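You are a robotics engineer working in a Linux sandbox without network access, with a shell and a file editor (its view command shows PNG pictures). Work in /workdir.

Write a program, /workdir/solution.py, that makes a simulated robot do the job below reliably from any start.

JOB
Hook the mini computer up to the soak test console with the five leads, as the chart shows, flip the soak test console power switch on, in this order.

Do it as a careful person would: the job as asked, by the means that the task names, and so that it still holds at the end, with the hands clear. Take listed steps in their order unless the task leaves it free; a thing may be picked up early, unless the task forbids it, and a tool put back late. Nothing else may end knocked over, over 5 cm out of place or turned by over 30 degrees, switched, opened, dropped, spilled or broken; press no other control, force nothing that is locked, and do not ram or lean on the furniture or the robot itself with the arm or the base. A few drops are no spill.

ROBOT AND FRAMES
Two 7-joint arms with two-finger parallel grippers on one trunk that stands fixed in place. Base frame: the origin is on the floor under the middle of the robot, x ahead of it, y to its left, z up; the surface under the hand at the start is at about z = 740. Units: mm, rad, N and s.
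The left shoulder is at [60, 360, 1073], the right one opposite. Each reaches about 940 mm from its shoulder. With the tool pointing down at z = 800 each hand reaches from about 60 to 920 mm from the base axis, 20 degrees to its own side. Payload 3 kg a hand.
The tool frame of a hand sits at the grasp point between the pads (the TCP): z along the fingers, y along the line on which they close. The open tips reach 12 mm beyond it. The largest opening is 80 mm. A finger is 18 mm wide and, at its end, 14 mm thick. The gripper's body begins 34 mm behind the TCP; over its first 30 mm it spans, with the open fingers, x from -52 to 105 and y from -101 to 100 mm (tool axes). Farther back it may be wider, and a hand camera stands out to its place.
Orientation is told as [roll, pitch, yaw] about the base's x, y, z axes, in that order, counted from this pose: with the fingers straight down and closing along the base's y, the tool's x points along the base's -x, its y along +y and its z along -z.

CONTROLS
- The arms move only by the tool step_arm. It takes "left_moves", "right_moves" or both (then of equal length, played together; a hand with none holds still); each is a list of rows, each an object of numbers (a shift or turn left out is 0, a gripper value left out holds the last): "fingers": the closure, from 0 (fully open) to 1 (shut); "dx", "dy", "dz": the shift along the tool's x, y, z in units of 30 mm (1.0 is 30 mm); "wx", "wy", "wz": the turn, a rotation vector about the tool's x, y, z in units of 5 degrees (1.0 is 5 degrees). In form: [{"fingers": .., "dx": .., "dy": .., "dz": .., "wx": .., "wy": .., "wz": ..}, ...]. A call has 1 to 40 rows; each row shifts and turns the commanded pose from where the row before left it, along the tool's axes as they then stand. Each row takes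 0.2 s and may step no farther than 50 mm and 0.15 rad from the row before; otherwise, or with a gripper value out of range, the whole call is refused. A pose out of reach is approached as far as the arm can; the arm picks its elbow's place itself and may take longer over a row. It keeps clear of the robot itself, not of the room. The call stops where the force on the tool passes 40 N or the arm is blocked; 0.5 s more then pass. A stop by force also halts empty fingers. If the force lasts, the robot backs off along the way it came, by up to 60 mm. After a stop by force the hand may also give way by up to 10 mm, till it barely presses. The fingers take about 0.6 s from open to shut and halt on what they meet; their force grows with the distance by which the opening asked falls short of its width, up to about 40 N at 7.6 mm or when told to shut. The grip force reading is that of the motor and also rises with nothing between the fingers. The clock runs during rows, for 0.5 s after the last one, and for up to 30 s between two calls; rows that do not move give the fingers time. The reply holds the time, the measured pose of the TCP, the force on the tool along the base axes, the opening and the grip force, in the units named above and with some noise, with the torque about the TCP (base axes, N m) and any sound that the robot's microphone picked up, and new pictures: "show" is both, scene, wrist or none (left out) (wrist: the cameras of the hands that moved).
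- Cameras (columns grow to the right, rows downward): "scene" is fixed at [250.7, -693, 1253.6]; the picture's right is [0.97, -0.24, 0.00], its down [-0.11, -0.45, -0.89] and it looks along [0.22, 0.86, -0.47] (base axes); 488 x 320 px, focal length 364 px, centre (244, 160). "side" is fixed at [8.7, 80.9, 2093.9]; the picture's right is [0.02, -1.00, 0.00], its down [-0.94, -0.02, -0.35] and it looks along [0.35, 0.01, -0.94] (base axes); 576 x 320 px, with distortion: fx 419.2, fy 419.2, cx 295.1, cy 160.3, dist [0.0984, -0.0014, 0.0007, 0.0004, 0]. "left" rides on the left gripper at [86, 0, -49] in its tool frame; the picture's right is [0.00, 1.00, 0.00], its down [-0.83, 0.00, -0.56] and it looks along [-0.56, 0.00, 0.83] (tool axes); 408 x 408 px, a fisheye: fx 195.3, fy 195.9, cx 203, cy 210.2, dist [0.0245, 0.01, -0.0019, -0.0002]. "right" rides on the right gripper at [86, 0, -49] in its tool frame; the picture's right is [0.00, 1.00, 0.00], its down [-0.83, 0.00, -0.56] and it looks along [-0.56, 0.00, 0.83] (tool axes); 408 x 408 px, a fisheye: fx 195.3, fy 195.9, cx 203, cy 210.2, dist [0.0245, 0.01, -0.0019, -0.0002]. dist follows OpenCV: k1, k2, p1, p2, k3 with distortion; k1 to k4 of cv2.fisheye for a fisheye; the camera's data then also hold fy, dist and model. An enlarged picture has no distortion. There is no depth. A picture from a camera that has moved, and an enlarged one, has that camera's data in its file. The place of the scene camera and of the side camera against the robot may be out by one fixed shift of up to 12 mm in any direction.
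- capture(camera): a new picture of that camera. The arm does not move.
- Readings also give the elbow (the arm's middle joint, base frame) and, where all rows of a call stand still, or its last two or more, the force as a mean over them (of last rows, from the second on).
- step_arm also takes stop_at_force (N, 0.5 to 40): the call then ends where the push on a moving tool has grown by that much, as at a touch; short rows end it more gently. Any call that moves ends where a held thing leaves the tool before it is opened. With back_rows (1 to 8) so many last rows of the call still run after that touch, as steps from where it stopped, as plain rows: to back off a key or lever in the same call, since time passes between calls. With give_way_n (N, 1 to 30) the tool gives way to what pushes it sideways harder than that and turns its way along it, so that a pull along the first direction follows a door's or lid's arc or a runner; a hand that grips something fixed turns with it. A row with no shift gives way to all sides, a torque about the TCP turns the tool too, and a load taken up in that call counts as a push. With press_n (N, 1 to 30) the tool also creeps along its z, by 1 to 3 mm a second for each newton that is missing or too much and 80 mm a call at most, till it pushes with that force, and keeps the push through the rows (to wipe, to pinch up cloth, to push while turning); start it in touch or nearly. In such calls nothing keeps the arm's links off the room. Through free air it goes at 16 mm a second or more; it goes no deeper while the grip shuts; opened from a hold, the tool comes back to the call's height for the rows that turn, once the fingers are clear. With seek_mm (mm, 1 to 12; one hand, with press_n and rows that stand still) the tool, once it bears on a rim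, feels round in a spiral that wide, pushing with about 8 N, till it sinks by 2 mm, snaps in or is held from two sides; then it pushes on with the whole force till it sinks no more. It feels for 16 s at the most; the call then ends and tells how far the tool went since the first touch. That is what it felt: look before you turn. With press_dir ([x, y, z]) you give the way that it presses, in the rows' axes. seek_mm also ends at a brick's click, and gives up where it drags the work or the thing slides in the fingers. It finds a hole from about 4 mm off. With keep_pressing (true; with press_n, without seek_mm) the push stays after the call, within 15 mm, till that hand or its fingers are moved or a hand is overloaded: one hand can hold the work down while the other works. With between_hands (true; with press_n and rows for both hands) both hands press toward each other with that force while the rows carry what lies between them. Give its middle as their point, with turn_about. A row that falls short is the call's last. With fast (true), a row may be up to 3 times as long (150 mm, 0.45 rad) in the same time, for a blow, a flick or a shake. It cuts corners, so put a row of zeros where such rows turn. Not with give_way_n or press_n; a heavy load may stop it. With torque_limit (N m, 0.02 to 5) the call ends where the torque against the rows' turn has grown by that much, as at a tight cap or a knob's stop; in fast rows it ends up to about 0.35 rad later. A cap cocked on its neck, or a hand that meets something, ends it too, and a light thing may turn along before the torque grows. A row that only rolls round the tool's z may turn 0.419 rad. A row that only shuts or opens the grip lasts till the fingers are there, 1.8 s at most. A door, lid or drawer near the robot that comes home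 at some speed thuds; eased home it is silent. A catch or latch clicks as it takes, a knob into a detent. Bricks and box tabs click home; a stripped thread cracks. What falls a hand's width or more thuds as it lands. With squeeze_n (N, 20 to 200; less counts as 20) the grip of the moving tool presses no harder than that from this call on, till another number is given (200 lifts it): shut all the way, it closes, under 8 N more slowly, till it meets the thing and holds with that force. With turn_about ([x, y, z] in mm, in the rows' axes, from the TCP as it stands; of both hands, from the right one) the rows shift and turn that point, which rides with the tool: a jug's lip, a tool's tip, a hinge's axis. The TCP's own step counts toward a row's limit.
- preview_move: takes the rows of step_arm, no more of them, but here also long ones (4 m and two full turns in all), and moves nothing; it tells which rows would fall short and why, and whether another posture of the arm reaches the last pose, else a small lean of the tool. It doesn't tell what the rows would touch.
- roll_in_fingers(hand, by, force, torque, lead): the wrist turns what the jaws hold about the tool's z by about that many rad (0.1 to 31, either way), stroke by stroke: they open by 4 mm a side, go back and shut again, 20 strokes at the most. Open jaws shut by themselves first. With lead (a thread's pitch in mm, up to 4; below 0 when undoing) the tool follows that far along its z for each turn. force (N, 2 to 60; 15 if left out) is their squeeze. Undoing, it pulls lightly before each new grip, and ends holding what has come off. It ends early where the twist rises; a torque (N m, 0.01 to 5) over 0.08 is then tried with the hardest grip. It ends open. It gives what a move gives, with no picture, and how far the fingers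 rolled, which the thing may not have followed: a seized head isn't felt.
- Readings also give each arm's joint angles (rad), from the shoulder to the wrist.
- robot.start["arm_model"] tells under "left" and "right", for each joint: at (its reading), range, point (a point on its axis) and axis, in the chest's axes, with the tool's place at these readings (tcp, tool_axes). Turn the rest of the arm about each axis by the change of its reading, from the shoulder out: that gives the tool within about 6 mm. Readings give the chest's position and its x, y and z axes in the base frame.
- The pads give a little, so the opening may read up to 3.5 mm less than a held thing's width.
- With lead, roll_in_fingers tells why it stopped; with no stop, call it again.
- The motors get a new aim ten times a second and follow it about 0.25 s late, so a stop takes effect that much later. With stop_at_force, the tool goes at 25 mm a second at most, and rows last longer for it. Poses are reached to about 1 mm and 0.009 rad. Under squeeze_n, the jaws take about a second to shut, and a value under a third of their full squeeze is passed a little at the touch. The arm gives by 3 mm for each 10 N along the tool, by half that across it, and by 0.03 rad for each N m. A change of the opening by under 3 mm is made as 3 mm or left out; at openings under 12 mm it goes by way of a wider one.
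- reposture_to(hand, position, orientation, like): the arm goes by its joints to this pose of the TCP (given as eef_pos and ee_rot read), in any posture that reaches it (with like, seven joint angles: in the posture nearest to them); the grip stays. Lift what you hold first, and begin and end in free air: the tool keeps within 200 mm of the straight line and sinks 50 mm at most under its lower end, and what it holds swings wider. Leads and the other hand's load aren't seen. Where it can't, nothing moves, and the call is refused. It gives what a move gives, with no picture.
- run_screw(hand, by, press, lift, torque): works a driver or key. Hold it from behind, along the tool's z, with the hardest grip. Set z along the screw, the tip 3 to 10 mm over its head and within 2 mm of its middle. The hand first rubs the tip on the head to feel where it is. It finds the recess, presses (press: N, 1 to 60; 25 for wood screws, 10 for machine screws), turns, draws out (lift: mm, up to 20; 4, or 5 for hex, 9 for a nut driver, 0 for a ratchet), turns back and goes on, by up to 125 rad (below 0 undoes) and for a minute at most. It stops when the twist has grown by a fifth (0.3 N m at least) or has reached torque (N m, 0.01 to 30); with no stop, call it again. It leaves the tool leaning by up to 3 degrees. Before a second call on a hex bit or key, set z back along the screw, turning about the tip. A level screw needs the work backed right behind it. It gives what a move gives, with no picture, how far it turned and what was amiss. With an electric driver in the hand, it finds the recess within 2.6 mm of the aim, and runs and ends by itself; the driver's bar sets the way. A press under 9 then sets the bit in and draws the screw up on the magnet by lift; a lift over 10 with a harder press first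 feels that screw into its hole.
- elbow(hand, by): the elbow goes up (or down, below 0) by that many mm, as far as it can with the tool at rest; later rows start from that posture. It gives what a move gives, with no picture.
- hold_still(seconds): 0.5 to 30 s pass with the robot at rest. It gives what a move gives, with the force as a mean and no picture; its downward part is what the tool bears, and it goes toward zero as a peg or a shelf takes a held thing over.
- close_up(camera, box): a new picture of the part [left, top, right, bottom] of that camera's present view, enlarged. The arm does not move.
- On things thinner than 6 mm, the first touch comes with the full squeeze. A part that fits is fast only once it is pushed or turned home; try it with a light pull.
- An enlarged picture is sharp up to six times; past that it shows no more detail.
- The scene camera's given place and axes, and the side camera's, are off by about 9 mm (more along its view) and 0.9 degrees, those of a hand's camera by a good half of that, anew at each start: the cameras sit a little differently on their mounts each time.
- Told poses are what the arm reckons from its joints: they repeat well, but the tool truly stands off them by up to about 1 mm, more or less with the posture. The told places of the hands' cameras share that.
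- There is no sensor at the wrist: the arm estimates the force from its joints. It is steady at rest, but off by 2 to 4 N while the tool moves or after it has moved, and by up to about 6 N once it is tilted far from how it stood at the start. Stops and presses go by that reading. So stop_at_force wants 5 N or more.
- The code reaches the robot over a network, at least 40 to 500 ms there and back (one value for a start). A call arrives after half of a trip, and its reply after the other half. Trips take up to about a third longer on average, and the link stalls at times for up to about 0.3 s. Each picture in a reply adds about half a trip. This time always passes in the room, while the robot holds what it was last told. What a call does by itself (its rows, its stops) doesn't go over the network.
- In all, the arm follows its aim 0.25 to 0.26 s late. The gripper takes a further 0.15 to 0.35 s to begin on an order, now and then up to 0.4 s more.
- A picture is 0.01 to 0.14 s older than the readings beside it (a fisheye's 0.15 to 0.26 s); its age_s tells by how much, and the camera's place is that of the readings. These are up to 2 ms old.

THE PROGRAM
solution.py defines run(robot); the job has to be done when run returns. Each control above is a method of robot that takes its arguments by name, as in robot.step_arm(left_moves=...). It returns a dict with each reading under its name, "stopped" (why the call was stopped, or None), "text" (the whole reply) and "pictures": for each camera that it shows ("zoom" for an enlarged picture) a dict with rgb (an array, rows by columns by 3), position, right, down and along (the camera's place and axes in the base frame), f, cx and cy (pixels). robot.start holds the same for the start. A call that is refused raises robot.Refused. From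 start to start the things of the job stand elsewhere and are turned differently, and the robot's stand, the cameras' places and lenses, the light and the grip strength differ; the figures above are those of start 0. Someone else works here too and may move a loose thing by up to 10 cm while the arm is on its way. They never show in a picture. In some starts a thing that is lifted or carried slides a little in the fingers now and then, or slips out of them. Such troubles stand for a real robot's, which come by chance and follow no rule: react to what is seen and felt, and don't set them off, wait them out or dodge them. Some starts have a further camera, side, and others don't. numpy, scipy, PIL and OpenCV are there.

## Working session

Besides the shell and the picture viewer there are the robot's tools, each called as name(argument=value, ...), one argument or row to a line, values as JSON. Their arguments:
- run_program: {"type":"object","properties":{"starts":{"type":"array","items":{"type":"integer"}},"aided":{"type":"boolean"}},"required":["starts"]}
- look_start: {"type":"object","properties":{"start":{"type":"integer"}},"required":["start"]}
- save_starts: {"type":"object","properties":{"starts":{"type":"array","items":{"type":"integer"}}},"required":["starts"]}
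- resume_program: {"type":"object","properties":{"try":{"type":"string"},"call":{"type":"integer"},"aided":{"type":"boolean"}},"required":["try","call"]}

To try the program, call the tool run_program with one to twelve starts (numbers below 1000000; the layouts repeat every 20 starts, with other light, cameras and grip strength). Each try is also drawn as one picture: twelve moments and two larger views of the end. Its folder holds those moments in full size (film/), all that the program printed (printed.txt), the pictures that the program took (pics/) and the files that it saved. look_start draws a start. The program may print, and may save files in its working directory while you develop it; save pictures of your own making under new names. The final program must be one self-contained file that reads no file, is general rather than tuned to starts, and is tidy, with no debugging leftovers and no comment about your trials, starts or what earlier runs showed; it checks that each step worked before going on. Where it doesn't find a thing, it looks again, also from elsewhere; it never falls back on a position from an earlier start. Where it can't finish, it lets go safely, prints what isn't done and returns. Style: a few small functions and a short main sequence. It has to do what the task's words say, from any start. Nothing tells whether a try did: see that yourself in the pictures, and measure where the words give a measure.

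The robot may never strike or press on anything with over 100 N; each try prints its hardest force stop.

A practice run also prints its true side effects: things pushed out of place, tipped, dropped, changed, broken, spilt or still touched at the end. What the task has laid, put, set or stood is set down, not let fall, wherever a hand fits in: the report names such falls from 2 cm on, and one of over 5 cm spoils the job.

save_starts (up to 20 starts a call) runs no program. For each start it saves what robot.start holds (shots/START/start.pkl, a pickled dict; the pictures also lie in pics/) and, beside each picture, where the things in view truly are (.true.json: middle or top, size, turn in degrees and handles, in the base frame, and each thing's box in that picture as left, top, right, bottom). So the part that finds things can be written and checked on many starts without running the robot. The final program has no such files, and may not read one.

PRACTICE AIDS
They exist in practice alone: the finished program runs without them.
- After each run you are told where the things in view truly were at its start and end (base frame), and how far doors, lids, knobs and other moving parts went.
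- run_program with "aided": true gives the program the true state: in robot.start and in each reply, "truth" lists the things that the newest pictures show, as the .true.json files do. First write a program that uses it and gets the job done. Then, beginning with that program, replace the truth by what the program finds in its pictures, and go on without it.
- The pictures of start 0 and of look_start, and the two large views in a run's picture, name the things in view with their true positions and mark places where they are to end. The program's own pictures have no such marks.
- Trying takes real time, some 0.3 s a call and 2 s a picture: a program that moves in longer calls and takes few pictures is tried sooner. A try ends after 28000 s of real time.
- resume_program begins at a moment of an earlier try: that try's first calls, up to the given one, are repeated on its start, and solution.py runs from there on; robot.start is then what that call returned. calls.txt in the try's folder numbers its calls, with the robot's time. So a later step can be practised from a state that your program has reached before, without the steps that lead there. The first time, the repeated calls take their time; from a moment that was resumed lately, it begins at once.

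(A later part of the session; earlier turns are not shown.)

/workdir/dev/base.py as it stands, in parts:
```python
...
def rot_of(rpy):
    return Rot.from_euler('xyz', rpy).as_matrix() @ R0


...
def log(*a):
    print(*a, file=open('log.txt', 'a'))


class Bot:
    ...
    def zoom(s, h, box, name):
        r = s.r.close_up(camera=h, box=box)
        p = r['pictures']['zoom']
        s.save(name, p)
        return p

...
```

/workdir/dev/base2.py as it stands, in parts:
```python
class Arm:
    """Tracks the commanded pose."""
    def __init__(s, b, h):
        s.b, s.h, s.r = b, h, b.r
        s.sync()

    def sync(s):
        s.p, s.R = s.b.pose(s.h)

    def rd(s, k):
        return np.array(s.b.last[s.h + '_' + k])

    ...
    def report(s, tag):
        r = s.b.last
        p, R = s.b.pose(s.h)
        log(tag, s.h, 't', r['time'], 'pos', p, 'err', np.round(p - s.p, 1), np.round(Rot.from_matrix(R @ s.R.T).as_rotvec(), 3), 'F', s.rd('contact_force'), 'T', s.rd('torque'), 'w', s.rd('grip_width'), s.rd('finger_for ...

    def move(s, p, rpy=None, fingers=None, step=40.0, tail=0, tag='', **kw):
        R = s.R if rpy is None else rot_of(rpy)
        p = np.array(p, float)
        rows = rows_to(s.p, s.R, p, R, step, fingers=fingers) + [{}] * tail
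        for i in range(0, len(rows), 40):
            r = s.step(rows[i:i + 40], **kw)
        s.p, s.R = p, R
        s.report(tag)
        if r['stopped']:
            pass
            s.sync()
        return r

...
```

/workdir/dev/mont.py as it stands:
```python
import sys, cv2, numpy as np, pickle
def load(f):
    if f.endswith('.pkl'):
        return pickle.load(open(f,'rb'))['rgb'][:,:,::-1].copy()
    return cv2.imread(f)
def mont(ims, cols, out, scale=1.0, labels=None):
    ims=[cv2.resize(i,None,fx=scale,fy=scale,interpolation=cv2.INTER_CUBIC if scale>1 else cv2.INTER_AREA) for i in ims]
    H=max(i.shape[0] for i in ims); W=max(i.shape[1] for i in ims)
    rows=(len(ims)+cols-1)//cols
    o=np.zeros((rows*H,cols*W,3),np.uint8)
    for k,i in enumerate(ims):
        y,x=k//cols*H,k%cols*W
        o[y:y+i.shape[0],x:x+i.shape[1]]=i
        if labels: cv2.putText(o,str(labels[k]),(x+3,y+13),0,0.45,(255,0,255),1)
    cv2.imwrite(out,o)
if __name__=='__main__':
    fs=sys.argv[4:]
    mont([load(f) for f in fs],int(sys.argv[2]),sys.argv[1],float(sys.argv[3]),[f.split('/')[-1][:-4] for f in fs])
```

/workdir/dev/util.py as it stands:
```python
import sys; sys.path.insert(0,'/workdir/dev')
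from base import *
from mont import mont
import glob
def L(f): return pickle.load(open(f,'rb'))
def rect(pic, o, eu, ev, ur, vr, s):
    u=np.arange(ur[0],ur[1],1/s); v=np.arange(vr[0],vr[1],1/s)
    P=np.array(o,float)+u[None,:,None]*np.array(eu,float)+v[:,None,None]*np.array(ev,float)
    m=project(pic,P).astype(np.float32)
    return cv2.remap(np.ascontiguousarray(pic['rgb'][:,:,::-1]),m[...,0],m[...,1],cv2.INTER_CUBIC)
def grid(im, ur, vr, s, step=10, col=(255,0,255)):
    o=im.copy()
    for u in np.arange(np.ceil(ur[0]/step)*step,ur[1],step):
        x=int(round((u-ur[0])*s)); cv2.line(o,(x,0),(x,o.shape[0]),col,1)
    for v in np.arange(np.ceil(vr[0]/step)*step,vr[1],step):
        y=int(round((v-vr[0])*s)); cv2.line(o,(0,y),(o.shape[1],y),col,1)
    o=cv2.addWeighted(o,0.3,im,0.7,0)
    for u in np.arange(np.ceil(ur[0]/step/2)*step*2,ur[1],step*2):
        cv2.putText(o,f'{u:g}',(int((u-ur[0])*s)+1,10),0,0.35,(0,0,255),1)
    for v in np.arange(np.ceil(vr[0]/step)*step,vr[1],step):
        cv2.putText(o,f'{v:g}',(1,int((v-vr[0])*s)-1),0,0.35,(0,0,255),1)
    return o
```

View /workdir/v/a.png

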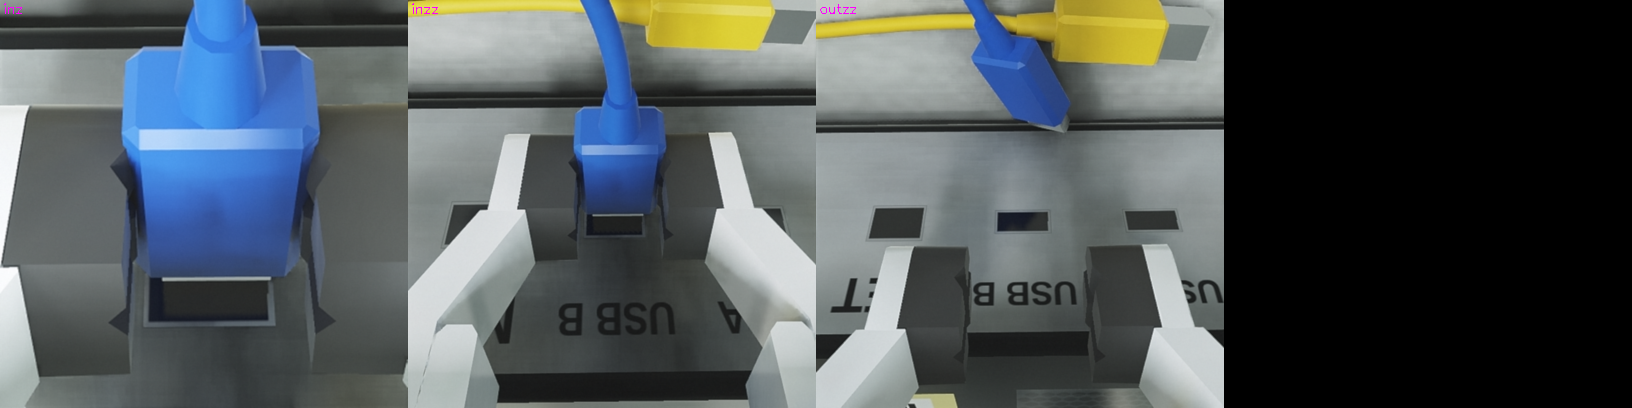

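```bash
cd /workdir
python3 - <<'EOF'
s=open('dev/base2.py').read()
s=s.replace("""        s.p, s.R = p, R
        s.report(tag)""","""        p0 = s.p
        s.p, s.R = p, R
        s.report(tag)""")
s=s.replace("""            pass
            s.sync()""","""            d = (p - p0) / (np.linalg.norm(p - p0) + 1e-9)
            s.p = p0 + d * ((s.rd('eef_pos') - p0) @ d)""")
open('dev/base2.py','w').write(s)
EOF
cat > dev/lg.sh <<'EOF'
R=${1:-$(ls -d /workdir/runs/* | tail -1)}; grep -v '^ left\|^ right\|^.\x27stopped' $R/log.txt | sed 's/  */ /g; s/ q \[[^]]*\]//; s/ T \[[^]]*\]//; s/stopped in row . (\w* hand): the force on the tool/S/; s/ by as much as was asked; the c//; s/ \[\]$//' | cut -c1-${2:-230}
EOF
cat dev/base.py dev/base2.py > solution.py; cat >> solution.py <<'EOF'


def run(robot):
    b = Bot(robot)
    b.last = robot.hold_still(seconds=0.5)
    A = Arm(b, 'left')
    A.p, A.R = np.array([440., 261, 790]), rot_of([0, -.17, 0])
    def tr():
        r = robot.capture(camera='left')
        log('    ', [(t['centre'], t['yaw'], t.get('tilt'), t.get('size')) for t in r['truth'] if 'computer' in t['name'] or ('blue usb plug' in t['name'] and t['centre'][1] > 100)])
    A.move([463, 261, 793], [0, -.17, 0])
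    b.zoom('left', [169, 250, 237, 318], 'prez')
    for x in np.arange(467, 496, 1.5):
        r = A.move([x, 261, 793], tail=2, tag=f'IN {x}')
        if r['stopped']:
            break
    tr()
    b.zoom('left', [169, 250, 237, 318], 'inz')
    b.zoom('left', [135, 215, 271, 351], 'inzz')
    A.move(A.p + [-1, 0, 0], tail=2, tag='back')
    for i in range(8):
        r = A.move(A.p + [-1.5, 0, 0], tail=2, tag='pull')
    log(r['text'])
    tr()
EOF
```

```text
(no output)
```

resume_program(
  try="007_start0",
  call=33,
  aided=true,
)

```text
start 0: the program ran to its end; ended at 63 s after 34 calls; force stops 1, the hardest at 40 N; side effects: wj blue lead a is still touched; picture: runs/009_start0/film.png
truly, at the start (base frame, mm): red power lead middle [367.0, 7.0, 742.0]; red power plug middle [347.0, 243.0, 746.0], turned 5.0 degrees; red power plug middle [387.0, -230.0, 746.0], turned -175.0 degrees; black video lead middle [413.0, 137.0, 742.0]; black video plug middle [408.0, 376.0, 745.0], turned 1.0 degrees; black video plug middle [417.0, -101.0, 745.0], turned -180.0 degrees; blue usb lead middle [278.0, 126.0, 742.0]; blue usb plug middle [291.0, 363.0, 745.0], turned -3.0 degrees; blue usb plug middle [264.0, -111.0, 745.0], turned 177.0 degrees; yellow network lead middle [447.0, 46.0, 742.0]; yellow network plug middle [463.0, 284.0, 746.0], turned -4.0 degrees; yellow network plug middle [430.0, -192.0, 746.0], turned 174.0 degrees; green sound lead middle [319.0, 161.0, 742.0]; green sound plug middle [328.0, 400.0, 745.0], turned -2.0 degrees; green sound plug middle [310.0, -78.0, 745.0], turned 178.0 degrees; soak test console power switch middle [522.0, -110.0, 839.0], turned to -0.0 degrees (shut 0.0, open 26.0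)
truly, at the end (base frame, mm): red power lead middle [367.0, 7.0, 742.0]; red power plug middle [347.0, 243.0, 746.0], turned 5.0 degrees; red power plug middle [387.0, -230.0, 746.0], turned -175.0 degrees; black video lead middle [413.0, 137.0, 742.0]; black video plug middle [408.0, 376.0, 745.0], turned 1.0 degrees; black video plug middle [417.0, -101.0, 745.0], turned -180.0 degrees; blue usb lead middle [321.0, 114.0, 751.0]; blue usb plug middle [471.0, 260.0, 782.0], turned -90.0 degrees; blue usb plug middle [264.0, -109.0, 745.0], turned 177.0 degrees; yellow network lead middle [447.0, 46.0, 742.0]; yellow network plug middle [463.0, 284.0, 746.0], turned -4.0 degrees; yellow network plug middle [430.0, -192.0, 746.0], turned 174.0 degrees; green sound lead middle [319.0, 161.0, 742.0]; green sound plug middle [310.0, -78.0, 746.0], turned 178.0 degrees; soak test console power switch middle [522.0, -110.0, 839.0], turned to -0.0 degrees (shut 0.0, open 26.0); black mini computer middle [579.0, 268.0, 777.0], turned -90.0 degrees
truly, parts that move: soak test console power switch turns from 0 (shut) to 26 (open) degrees: -0 at the start, -0 to -0 on the way, -0 at the end
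```

```bash
cd /workdir; R=$(ls -d runs/* | tail -1); bash dev/lg.sh | grep -v '^left_\|^right_\|^chest';  python3 dev/mont.py v/a.png 4 1 $R/{prez,inz,inzz}.pkl
```

```text
IN 467.0 left t 32.3 pos [467.2 261.4 793.3] err [0.2 0.4 0.3] [0.002 0.001 0.005] F [-2.9 0.3 0.9] w 16.0 40.0
IN 468.5 left t 33.4 pos [468.2 261.1 793.1] err [-0.3 0.1 0.1] [0.002 0.002 0.005] F [-2.8 0.2 0.2] w 16.0 40.3
IN 470.0 left t 34.7 pos [469. 260.9 793. ] err [-1. -0.1 0. ] [0.002 0.002 0.005] F [-5.7 0.4 0.2] w 16.0 40.1
IN 471.5 left t 35.8 pos [470.3 260.5 793.2] err [-1.2 -0.5 0.2] [-0. 0.002 0.005] F [-8.7 -0.4 0.6] w 16.0 39.8
IN 473.0 left t 37.0 pos [470.9 260.1 793.3] err [-2.1 -0.9 0.3] [0.002 0.004 0.005] F [-11.4 0.5 0.3] w 16.0 40.4
IN 474.5 left t 38.2 pos [471.7 260. 792.9] err [-2.8 -1. -0.1] [-0. 0.004 0.003] F [-12.4 -0.6 1.2] w 16.0 40.4
IN 476.0 left t 39.3 pos [472.5 260.1 793.3] err [-3.5 -0.9 0.3] [-0. 0.008 0.003] F [-15. -0.3 1.3] w 16.0 39.9
IN 477.5 left t 40.5 pos [473.5 260.2 793. ] err [-4. -0.8 0. ] [0.002 0.008 0.005] F [-16.3 -0.6 1.4] w 16.0 39.9
IN 479.0 left t 41.6 pos [473.6 260.1 793. ] err [-5.4 -0.9 0. ] [0.002 0.009 0.005] F [-18.6 -0.7 2. ] w 16.0 40.3
IN 480.5 left t 42.8 pos [477.1 260. 793.3] err [-3.4 -1. 0.3] [-0. 0.008 0.004] F [-12.2 -1.2 0.3] w 16.0 40.4 ['heard: snap']
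IN 482.0 left t 44.0 pos [477.3 260. 793.3] err [-4.7 -1. 0.3] [-0. 0.008 0.004] F [-15.5 -1.1 1.7] w 16.0 40.2
IN 483.5 left t 45.1 pos [477.4 260.1 793.3] err [-6.1 -0.9 0.3] [-0. 0.008 0.002] F [-20.5 0.6 2.4] w 16.0 40.1
IN 485.0 left t 46.3 pos [478.2 260. 793.2] err [-6.8 -1. 0.2] [-0.002 0.009 -0. ] F [-22.6 -0.2 2.5] w 16.0 39.9
IN 486.5 left t 47.4 pos [478.4 259.8 792.9] err [-8.1 -1.2 -0.1] [-0. 0.011 0.002] F [-27. 1.4 2.6] w 16.0 39.8
IN 488.0 left t 48.6 pos [478.4 259.7 792.9] err [-9.6 -1.3 -0.1] [-0. 0.011 0.003] F [-30.1 2.1 3.2] w 16.0 39.5
IN 489.5 left t 49.7 pos [478.5 259.7 792.9] err [-11. -1.3 -0.1] [-0. 0.014 0.004] F [-35.9 1. 3.7] w 16.0 40.5
IN 491.0 left t 50.9 pos [478.6 259.7 792.8] err [-12.4 -1.3 -0.2] [0.002 0.016 0.004] F [-38.1 1.1 4.1] w 16.0 40.4
IN 492.5 left t 52.0 pos [479.6 259.8 792.4] err [-12.9 -1.2 -0.6] [0.002 0.022 0.003] F [-6. 1.9 -0.6] w 16.0 40.0 S passed its limit at 40 N (the readings
 [([483.0, 260.0, 782.0], -90.0, 90, [17.0, 10.0, 49.0]), ([579.0, 268.0, 777.0], -90.0, 0, [244.0, 160.0, 74.0])]
back left t 53.4 pos [479.6 259.8 792.3] err [ 1. -1.2 -0.7] [0.002 0.02 0.003] F [-3.1 1.4 -0.4] w 16.0 39.6
pull left t 54.5 pos [479.5 259.9 792.3] err [ 2.4 -1.1 -0.7] [-0. 0.018 0.002] F [ 2.3 0.6 -1.3] w 16.0 40.1
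pull left t 55.7 pos [479.5 259.8 792.2] err [ 3.9 -1.2 -0.8] [0.002 0.014 0.003] F [ 5.2 2.7 -1.9] w 16.0 40.2
pull left t 56.9 pos [479.4 259.9 792.1] err [ 5.3 -1.1 -0.9] [-0. 0.011 0.001] F [10.3 2.2 -2.5] w 16.0 39.9
pull left t 58.0 pos [477. 259.8 792.3] err [ 4.4 -1.2 -0.7] [-0. 0.013 0.001] F [ 6.9 2. -1.8] w 16.0 40.1
pull left t 59.2 pos [474.1 259.6 792. ] err [ 3. -1.4 -1. ] [-0. 0.014 0.002] F [ 3.5 2. -0.8] w 16.0 40.0
pull left t 60.3 pos [470. 259.9 792.2] err [ 0.4 -1.1 -0.8] [0.002 0.02 0.004] F [-2.5 0.5 -0.1] w 16.0 39.6 ['heard: pop']
pull left t 61.5 pos [468.2 259.8 792.1] err [ 0.1 -1.2 -0.9] [0.002 0.02 0.004] F [-2.2 0.7 0.4] w 16.0 40.1
pull left t 62.7 pos [467. 260. 792.6] err [ 0.4 -1. -0.4] [0.002 0.02 0.004] F [-2.6 -0.9 0.8] w 16.0 40.1
time: 62.7
left joints allow a turn about the tool's z of: [1.92, -4.538]
stops so far: 1, the hardest at 40 N
 [([471.0, 260.0, 782.0], -90.0, 90, [17.0, 10.0, 49.0]), ([579.0, 268.0, 777.0], -90.0, 0, [244.0, 160.0, 74.0])]grep: warning: stray \ before x
```

View /workdir/v/a.png

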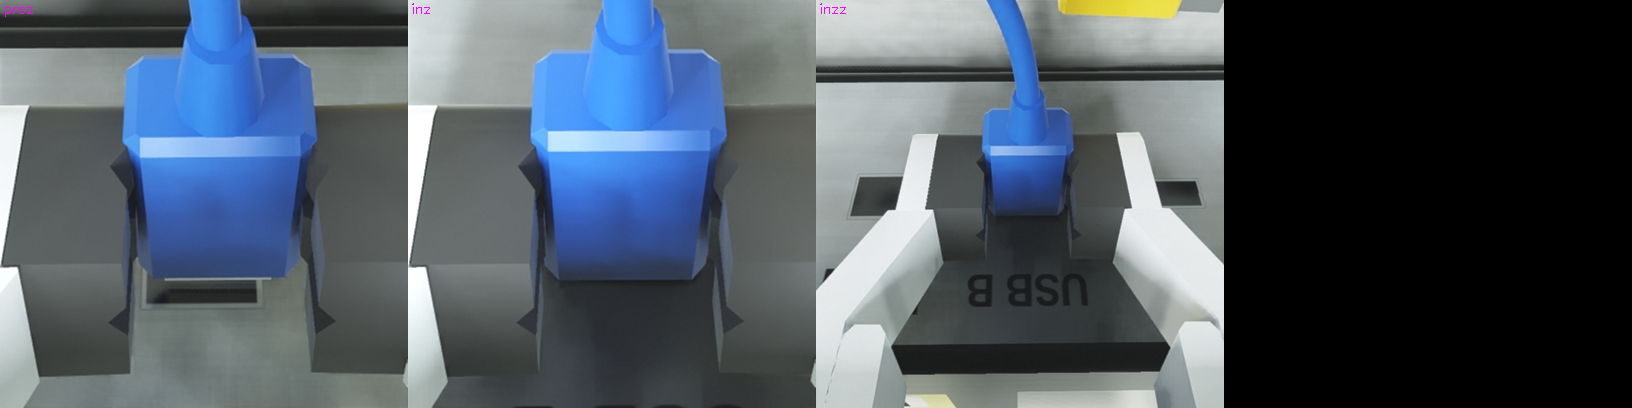

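```bash
cd /workdir
sed -i "s/\\\\|^.\\\\x27stopped//" dev/lg.sh
cat > dev/stats.py <<'EOF'
from util import *
import json
ims=[]
OUT={}
for s in range(20):
    T={}
    for c in ['side','scene','left','right']:
        for t in json.load(open(f'shots/{s}/pics/000_{c}.true.json'))['things']: T[(t['name'],tuple(t['centre']))]=t
    sw=[t for t in T.values() if 'switch' in t['name']][0]
    p=L(f'shots/{s}/start.pkl')['pictures']['left']
    im=rect(p,[0,0,814],[1,0,0],[0,1,0],(350,850),(-100,600),1)
    g=cv2.cvtColor(im,cv2.COLOR_BGR2GRAY)
    m=(g<0.55*np.percentile(g,70)).astype(np.uint8)
    m=cv2.morphologyEx(cv2.morphologyEx(m,cv2.MORPH_OPEN,np.ones((15,15))),cv2.MORPH_CLOSE,np.ones((3,3)))
    best=(-1e9,)
    for a in np.arange(-12,12.1,1):
        k=np.zeros((300,220),np.float32)
        cv2.fillPoly(k,[np.int32(cv2.boxPoints(((110,150),(180,264),a)))],-1); cv2.fillPoly(k,[np.int32(cv2.boxPoints(((110,150),(160,244),a)))],1)
        r=cv2.filter2D(m.astype(np.float32)-0.3,-1,k); _,v,_,loc=cv2.minMaxLoc(r)
        if v>best[0]: best=(v,loc,a)
    pc=np.array([best[1][0]+350,best[1][1]-100]); a=np.radians(best[2])
    ax=np.array(sw['axis'][:2]); n=np.array([ax[1],-ax[0]]); c=np.array(sw['centre'][:2])
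    o=f'{s:2d} sw {c} pc-sw {pc-c} {best[2]:4.0f} |'
    for col in ['black','yellow','red','green','blue']:
        pl=sorted([t['centre'] for t in T.values() if t['name'].startswith(col) and 'plug' in t['name']],key=lambda c:-c[1])
        l,r=np.array(pl[0][:2]),np.array(pl[-1][:2])
        n2=np.array([np.cos(a),np.sin(a)]); u2=np.array([-n2[1],n2[0]])
        o+=f' {col[:3]} {(pc-l)@n2-80:4.0f}{(l-pc)@u2-122:5.0f},{(c-r)@n-28:4.0f}{(c-r)@ax-57:5.0f} |'
    print(o)
EOF
python3 dev/stats.py
```

```text
 0 sw [ 522. -110.] pc-sw [ 48. 342.]   -1 | bla   84   19,  77  -62 | yel   28  -72,  61   29 | red  143 -115, 102   68 | gre  165   42, 185  -81 | blu  201    4, 230  -46 |
 1 sw [ 566. -127.] pc-sw [ 46. 391.]    7 | bla   26   31,  69 -113 | yel   85  -40,  92  -36 | red  101 -107, 202   19 | gre  127   49, 182 -122 | blu  164   84, 221 -157 |
 2 sw [ 520. -177.] pc-sw [ 49. 380.]    0 | bla   58  -37,  31  -52 | yel   85 -127,  54   35 | red  121  -34, 118  -56 | gre  192   59, 187 -152 | blu  193  -77, 214  -18 |
 3 sw [606.  -8.] pc-sw [ 55. 403.]    3 | bla   43  -50,  35  -46 | yel   61 -136, 145   24 | red  124 -165,  47   63 | gre  156  -90, 103   -4 | blu  201 -112, 205   27 |
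 4 sw [662. -68.] pc-sw [ 55. 390.]   -2 | bla   45    5,  21 -107 | yel   89  -27,  86  -65 | red   72  -92,  53   -8 | gre  178    9, 175 -102 | blu  225 -113, 181   14 |
 5 sw [ 620. -162.] pc-sw [ 24. 396.]   -1 | bla   28    5, 146 -110 | yel   45 -138,  46   23 | red   78  -58, 114  -38 | gre  154  -35, 183  -55 | blu  197  -36, 226  -56 |
 6 sw [ 600. -183.] pc-sw [ 75. 375.]    0 | bla   42    9,  39  -84 | yel   98 -101, 142   14 | red  152 -129,  61   42 | gre  179  -91, 174   20 | blu  242  -84, 207   12 |
 7 sw [504. -59.] pc-sw [ 50. 346.]   -1 | bla   36   -6,  60  -47 | yel   11 -106, -10   43 | red   81   -3, 108  -50 | gre   54   89,  92 -145 | blu  193  -42, 217   -6 |
 8 sw [ 521. -113.] pc-sw [ 31. 385.]    0 | bla   25  -28,  47  -58 | yel   63 -130, 158   37 | red  121   12, 120 -100 | gre  151  -18, 176  -64 | blu  209    6, 220  -91 |
 9 sw [ 602. -126.] pc-sw [ 55. 399.]    4 | bla   32  -12,  38  -78 | yel   95 -147,  66   65 | red  214  -91, 205   26 | gre  136 -105, 171   32 | blu   80   43, 109 -125 |
10 sw [ 505. -116.] pc-sw [ 63. 404.]   -5 | bla   60   -9,  45 -104 | yel   95 -166, 104   49 | red  144  -71,  84  -55 | gre  100  -14, 167 -111 | blu  213 -166, 168   45 |
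11 sw [606. -68.] pc-sw [ 50. 411.]    7 | bla   26  -26,  50  -72 | yel   67  -94,  74   -4 | red   57   28, 116 -124 | gre  221 -100, 184   25 | blu  179  -10, 168  -83 |
12 sw [527. -70.] pc-sw [ 38. 419.]    2 | bla   63  -67, 176  -63 | yel   91 -159,  68   42 | red  128 -129, 238    0 | gre  198 -135, 149   12 | blu  148  -17, 193 -117 |
13 sw [ 520. -231.] pc-sw [ 40. 405.]    4 | bla   76    4,  24 -114 | yel   91 -116,  95   22 | red  118  -97,  48   -9 | gre  168  -93, 220   -1 | blu  216   -6, 169 -104 |
14 sw [627. -67.] pc-sw [ 27. 417.]    5 | bla   49   -8,  58  -99 | yel  133 -138, 149   40 | red   94   16, 133 -118 | gre  123   36, 213 -138 | blu  195 -135, 209   40 |
15 sw [ 632. -125.] pc-sw [ 28. 412.]    1 | bla   81  -27,  77  -89 | yel   88 -115, 185  -15 | red  130  -46, 144  -72 | gre  119   60,  42 -186 | blu  188  -42, 249  -70 |
16 sw [ 519. -155.] pc-sw [ 59. 380.]   -1 | bla   40  -74,  41  -12 | yel   92 -163,  89   77 | red  140  -86, 118   -3 | gre  131   -8, 164  -81 | blu  230  -83, 176  -10 |
17 sw [ 525. -167.] pc-sw [ 34. 388.]   -3 | bla   45  -94, 130  -20 | yel   72 -164, 165   48 | red  146 -145,  62   14 | gre  101   72, 163 -183 | blu  199 -125, 241    4 |
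18 sw [ 573. -120.] pc-sw [ 56. 390.]   -1 | bla   55   -1,  61  -99 | yel   85  -94,  89   -9 | red  198 -110, 126  -12 | gre  120   55, 188 -172 | blu  205  -77, 227  -41 |
19 sw [ 613. -153.] pc-sw [ 56. 389.]   -4 | bla   44   -5,  68  -90 | yel   99  -96,  61   -3 | red  130 -203,  70   94 | gre  179 -147, 168   51 | blu  235  -69, 207  -32 |
```

```bash
cd /workdir; ls; ls runs dev; cat dev/base.py; cat dev/base2.py
```

```text
dev
pics
runs
shots
solution.py
start0
v
dev:
ba.py
ba_left.pkl
ba_right.pkl
base.py
base2.py
kin.py
lg.sh
mont.py
stats.py
util.py

runs:
002_start0
003_start0
004_start1
004_start2
004_start3
004_start4
004_start5
004_start6
005_start0
006_start0
007_start0
008_start0
009_start0
import pickle
import numpy as np
import cv2
from scipy.spatial.transform import Rotation as Rot

R0 = np.diag([-1.0, 1.0, -1.0])


def rot_of(rpy):
    return Rot.from_euler('xyz', rpy).as_matrix() @ R0


def rpy_of(R):
    return Rot.from_matrix(R @ R0).as_euler('xyz')


def rows_to(p0, Ra, p1, Rb, step=40.0, turn=0.14, fingers=None):
    rv = Rot.from_matrix(Ra.T @ Rb).as_rotvec()
    n = int(max(1, np.ceil(np.linalg.norm(p1 - p0) / step), np.ceil(np.linalg.norm(rv) / turn)))
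    rows, R = [], Ra
    for _ in range(n):
        d = R.T @ (p1 - p0) / n / 30
        w = np.degrees(rv / n) / 5
        row = dict(dx=float(d[0]), dy=float(d[1]), dz=float(d[2]), wx=float(w[0]), wy=float(w[1]), wz=float(w[2]))
        if fingers is not None:
            row['fingers'] = fingers
        rows.append(row)
        R = R @ Rot.from_rotvec(rv / n).as_matrix()
    return rows


def log(*a):
    print(*a, file=open('log.txt', 'a'))


class Bot:
    def __init__(s, robot):
        s.r = robot
        s.last = robot.start
        s.n = 0

    def pose(s, h):
        return np.array(s.last[h + '_eef_pos']), rot_of(s.last[h + '_ee_rot'])

    def go(s, h, p, rpy, fingers=None, step=40.0, **kw):
        p0, Ra = s.pose(h)
        rows = rows_to(p0, Ra, np.array(p, float), rot_of(rpy), step, fingers=fingers)
        for i in range(0, len(rows), 40):
            s.last = s.r.step_arm(**{h + '_moves': rows[i:i + 40]}, **kw)
        log(h, 'go', np.round(p, 1), '->', s.last[h + '_eef_pos'], s.last[h + '_ee_rot'], s.last['stopped'], s.last[h + '_joint angles'], s.last[h + '_contact_force'], s.last[h+'_grip_width'])
        return s.last

    def save(s, name, pic):
        pic['state'] = {k: v for k, v in s.last.items() if k not in ('pictures', 'text', 'arm_model')}
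        pickle.dump(pic, open(name + '.pkl', 'wb'))

    def cap(s, h, name):
        r = s.r.capture(camera=h)
        if s.n == 0:
            log(list(r))
        s.n += 1
        p = r['pictures'][h]
        s.save(name, p)
        return p

    def zoom(s, h, box, name):
        r = s.r.close_up(camera=h, box=box)
        p = r['pictures']['zoom']
        s.save(name, p)
        return p

    def zoom_at(s, h, P, half, name, pic=None):
        pic = pic or s.cap(h, name + '_full')
        u, v = project(pic, np.array(P, float))
        return s.zoom(h, [int(u - half), int(v - half), int(u + half), int(v + half)], name)


def project(pic, P):
    A = np.array([pic['right'], pic['down'], pic['along']])
    q = (np.asarray(P, float) - pic['position']) @ A.T
    if pic.get('model') == 'fisheye':
        r = np.hypot(q[..., 0], q[..., 1]) + 1e-9
        t = np.arctan2(r, q[..., 2])
        k = pic['dist']
        td = t * (1 + k[0] * t**2 + k[1] * t**4 + k[2] * t**6 + k[3] * t**8)
        x, y = q[..., 0] / r * td, q[..., 1] / r * td
    else:
        x, y = q[..., 0] / q[..., 2], q[..., 1] / q[..., 2]
    return np.stack([pic['f'] * x + pic['cx'], pic.get('fy', pic['f']) * y + pic['cy']], -1)


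class Arm:
    """Tracks the commanded pose."""
    def __init__(s, b, h):
        s.b, s.h, s.r = b, h, b.r
        s.sync()

    def sync(s):
        s.p, s.R = s.b.pose(s.h)

    def rd(s, k):
        return np.array(s.b.last[s.h + '_' + k])

    def step(s, rows, tag='', **kw):
        r = s.b.last = s.r.step_arm(**{s.h + '_moves': rows}, **kw)
        return r

    def report(s, tag):
        r = s.b.last
        p, R = s.b.pose(s.h)
        log(tag, s.h, 't', r['time'], 'pos', p, 'err', np.round(p - s.p, 1), np.round(Rot.from_matrix(R @ s.R.T).as_rotvec(), 3), 'F', s.rd('contact_force'), 'T', s.rd('torque'), 'w', s.rd('grip_width'), s.rd('finger_force'), 'q', np.round(s.rd('joint angles'), 2), (r['stopped'] or '')[:90], [l for l in r['text'].split('\n') if 'sound' in l or 'heard' in l or 'click' in l])

    def move(s, p, rpy=None, fingers=None, step=40.0, tail=0, tag='', **kw):
        R = s.R if rpy is None else rot_of(rpy)
        p = np.array(p, float)
        rows = rows_to(s.p, s.R, p, R, step, fingers=fingers) + [{}] * tail
        for i in range(0, len(rows), 40):
            r = s.step(rows[i:i + 40], **kw)
        p0 = s.p
        s.p, s.R = p, R
        s.report(tag)
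        if r['stopped']:
            d = (p - p0) / (np.linalg.norm(p - p0) + 1e-9)
            s.p = p0 + d * ((s.rd('eef_pos') - p0) @ d)
        return r

    def grip(s, w, **kw):
        r = s.step([{'fingers': float(np.clip(1 - w / 80, 0, 1))}], **kw)
        s.report('grip')
        return r

    def preview(s, *poses):
        p, R, rows = s.p, s.R, []
        for q, rpy in poses:
            rows += rows_to(p, R, np.array(q, float), rot_of(rpy), 4000, 3)
            p, R = np.array(q, float), rot_of(rpy)
        r = s.r.preview_move(**{s.h + '_moves': rows})
        log('preview', poses, {k: v for k, v in r.items() if k not in ('truth',)})
        return r


def truth(r, name):
    return [t for t in r['truth'] if name in t['name']]


def fk(m, chest, Q):
    n = len(Q)
    R = np.tile(np.eye(3), (n, 1, 1)); t = np.tile(chest, (n, 1)); pts = []; axs = []
    for a, p, d in zip(np.array(m['axis']), np.array(m['point']), (Q - m['at']).T):
        pts.append(R @ p + t); axs.append(R @ a)
        R = R @ Rot.from_rotvec(d[:, None] * a).as_matrix(); t = pts[-1] - R @ p
    return R @ m['tcp'] + t, R @ np.array(m['tool_axes']).T, np.stack(pts, 1), np.stack(axs, 1)


def solve(m, chest, Q, P, A, iters, pull=0.5):
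    lo, hi = np.array(m['range']).T
    for i in range(iters):
        p, a, pts, axs = fk(m, chest, Q)
        e = np.c_[(P - p) / 300, Rot.from_matrix(A @ a.transpose(0, 2, 1)).as_rotvec()]
        J = np.concatenate([np.cross(axs, p[:, None] - pts) / 300, axs], 2).transpose(0, 2, 1)
        g = pull * (np.exp((lo - Q) / 0.25) - np.exp((Q - hi) / 0.25)) * (i < iters - 4)
        dq = g + (J.transpose(0, 2, 1) @ np.linalg.solve(J @ J.transpose(0, 2, 1) + 1e-3 * np.eye(6), e[..., None] - J @ g[..., None]))[..., 0]
        Q = np.clip(Q + dq / np.maximum(1, np.abs(dq).max(1, keepdims=True) / 0.4), lo, hi)
    return Q, np.abs(e).max(1) < 3e-3, np.minimum(Q - lo, hi - Q).min(1), pts


MODEL = {}


def jump(A, p, rpy, like, iters=30):
    m = MODEL[A.h]
    Q, ok, mg, _ = solve(m, MODEL['chest'], np.array([like], float), np.array(p, float), rot_of(rpy), iters)
    try:
        A.b.last = A.r.reposture_to(hand=A.h, position=[float(v) for v in p], orientation=[float(v) for v in rpy], like=[float(v) for v in Q[0]])
        A.p, A.R = np.array(p, float), rot_of(rpy)
        A.report(f'jump {np.round(Q[0], 2)} {ok[0]} {mg[0]:.2f}')
    except A.r.Refused as e:
        log('refused', np.round(Q[0], 2), e)


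def chain(A, p, rpy):
    p0, r0 = A.p, rpy_of(A.R)
    p, rpy = np.array(p, float), np.array(rpy, float)
    n = int(max(1, np.ceil(np.linalg.norm(p - p0) / 80), np.ceil(np.abs(rpy - r0).max() / 0.55)))
    for i in range(1, n + 1):
        jump(A, p0 + (p - p0) * i / n, r0 + (rpy - r0) * i / n, A.rd('joint angles'))


MODEL.update({'left': {'at': [0.01955, -0.35622, 0.00663, 2.35846, 0.00349, 1.14075, 0.02426], 'range': [[-2.86234, 2.86234], [-1.72788, 1.72788], [-2.86234, 2.86234], [0.10472, 3.03687], [-2.86234, 2.86234], [-0.57596, 3.12414], [-3.64774, 2.07694]], 'point': [[60.0, 360.0, 0.0], [60.0, 360.0, 0.0], [-50.2, 362.1, 296.2], [27.1, 360.1, 324.9], [410.3, 350.5, 239.3], [410.3, 350.5, 239.3], [498.1, 348.3, 132.2]], 'axis': [[0.0, 0.0, -1.0], [0.0195, 0.9998, 0.0], [0.3487, -0.0068, -0.9372], [0.0256, 0.9997, 0.0023], [-0.9081, 0.0223, 0.4182], [0.0242, 0.9997, -0.0008], [0.0015, 0.0008, 1.0]], 'slides': [False, False, False, False, False, False, False], 'tcp': [498.0, 348.2, 32.2], 'tool_axes': [[-1.0, -0.0001, 0.0015], [-0.0001, 1.0, -0.0008], [-0.0015, -0.0008, -1.0]]}, 'right': {'at': [0.31189, -0.20787, 0.11764, 2.18952, 0.02548, 1.1596, 0.41609], 'range': [[-2.86234, 2.86234], [-1.72788, 1.72788], [-2.86234, 2.86234], [0.10472, 3.03687], [-2.86234, 2.86234], [-0.57596, 3.12414], [-3.64774, 2.07694]], 'point': [[60.0, -360.0, 0.0], [60.0, -360.0, 0.0], [-2.1, -380.0, 309.2], [71.2, -346.2, 326.1], [422.4, -188.6, 247.9], [422.4, -188.6, 247.9], [502.8, -153.1, 140.8]], 'axis': [[0.0, 0.0, 1.0], [-0.3069, 0.9518, 0.0], [-0.1965, -0.0633, 0.9785], [-0.414, 0.91, -0.0242], [0.838, 0.3706, -0.4005], [-0.4047, 0.9144, -0.0008], [-0.0004, -0.0011, -1.0]], 'slides': [False, False, False, False, False, False, False], 'tcp': [502.8, -153.2, 40.8], 'tool_axes': [[-1.0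, -0.0007, 0.0004], [-0.0007, 1.0, -0.0011], [-0.0004, -0.0011, -1.0]]}}, chest=np.array([0, 0, 1073.]))
```

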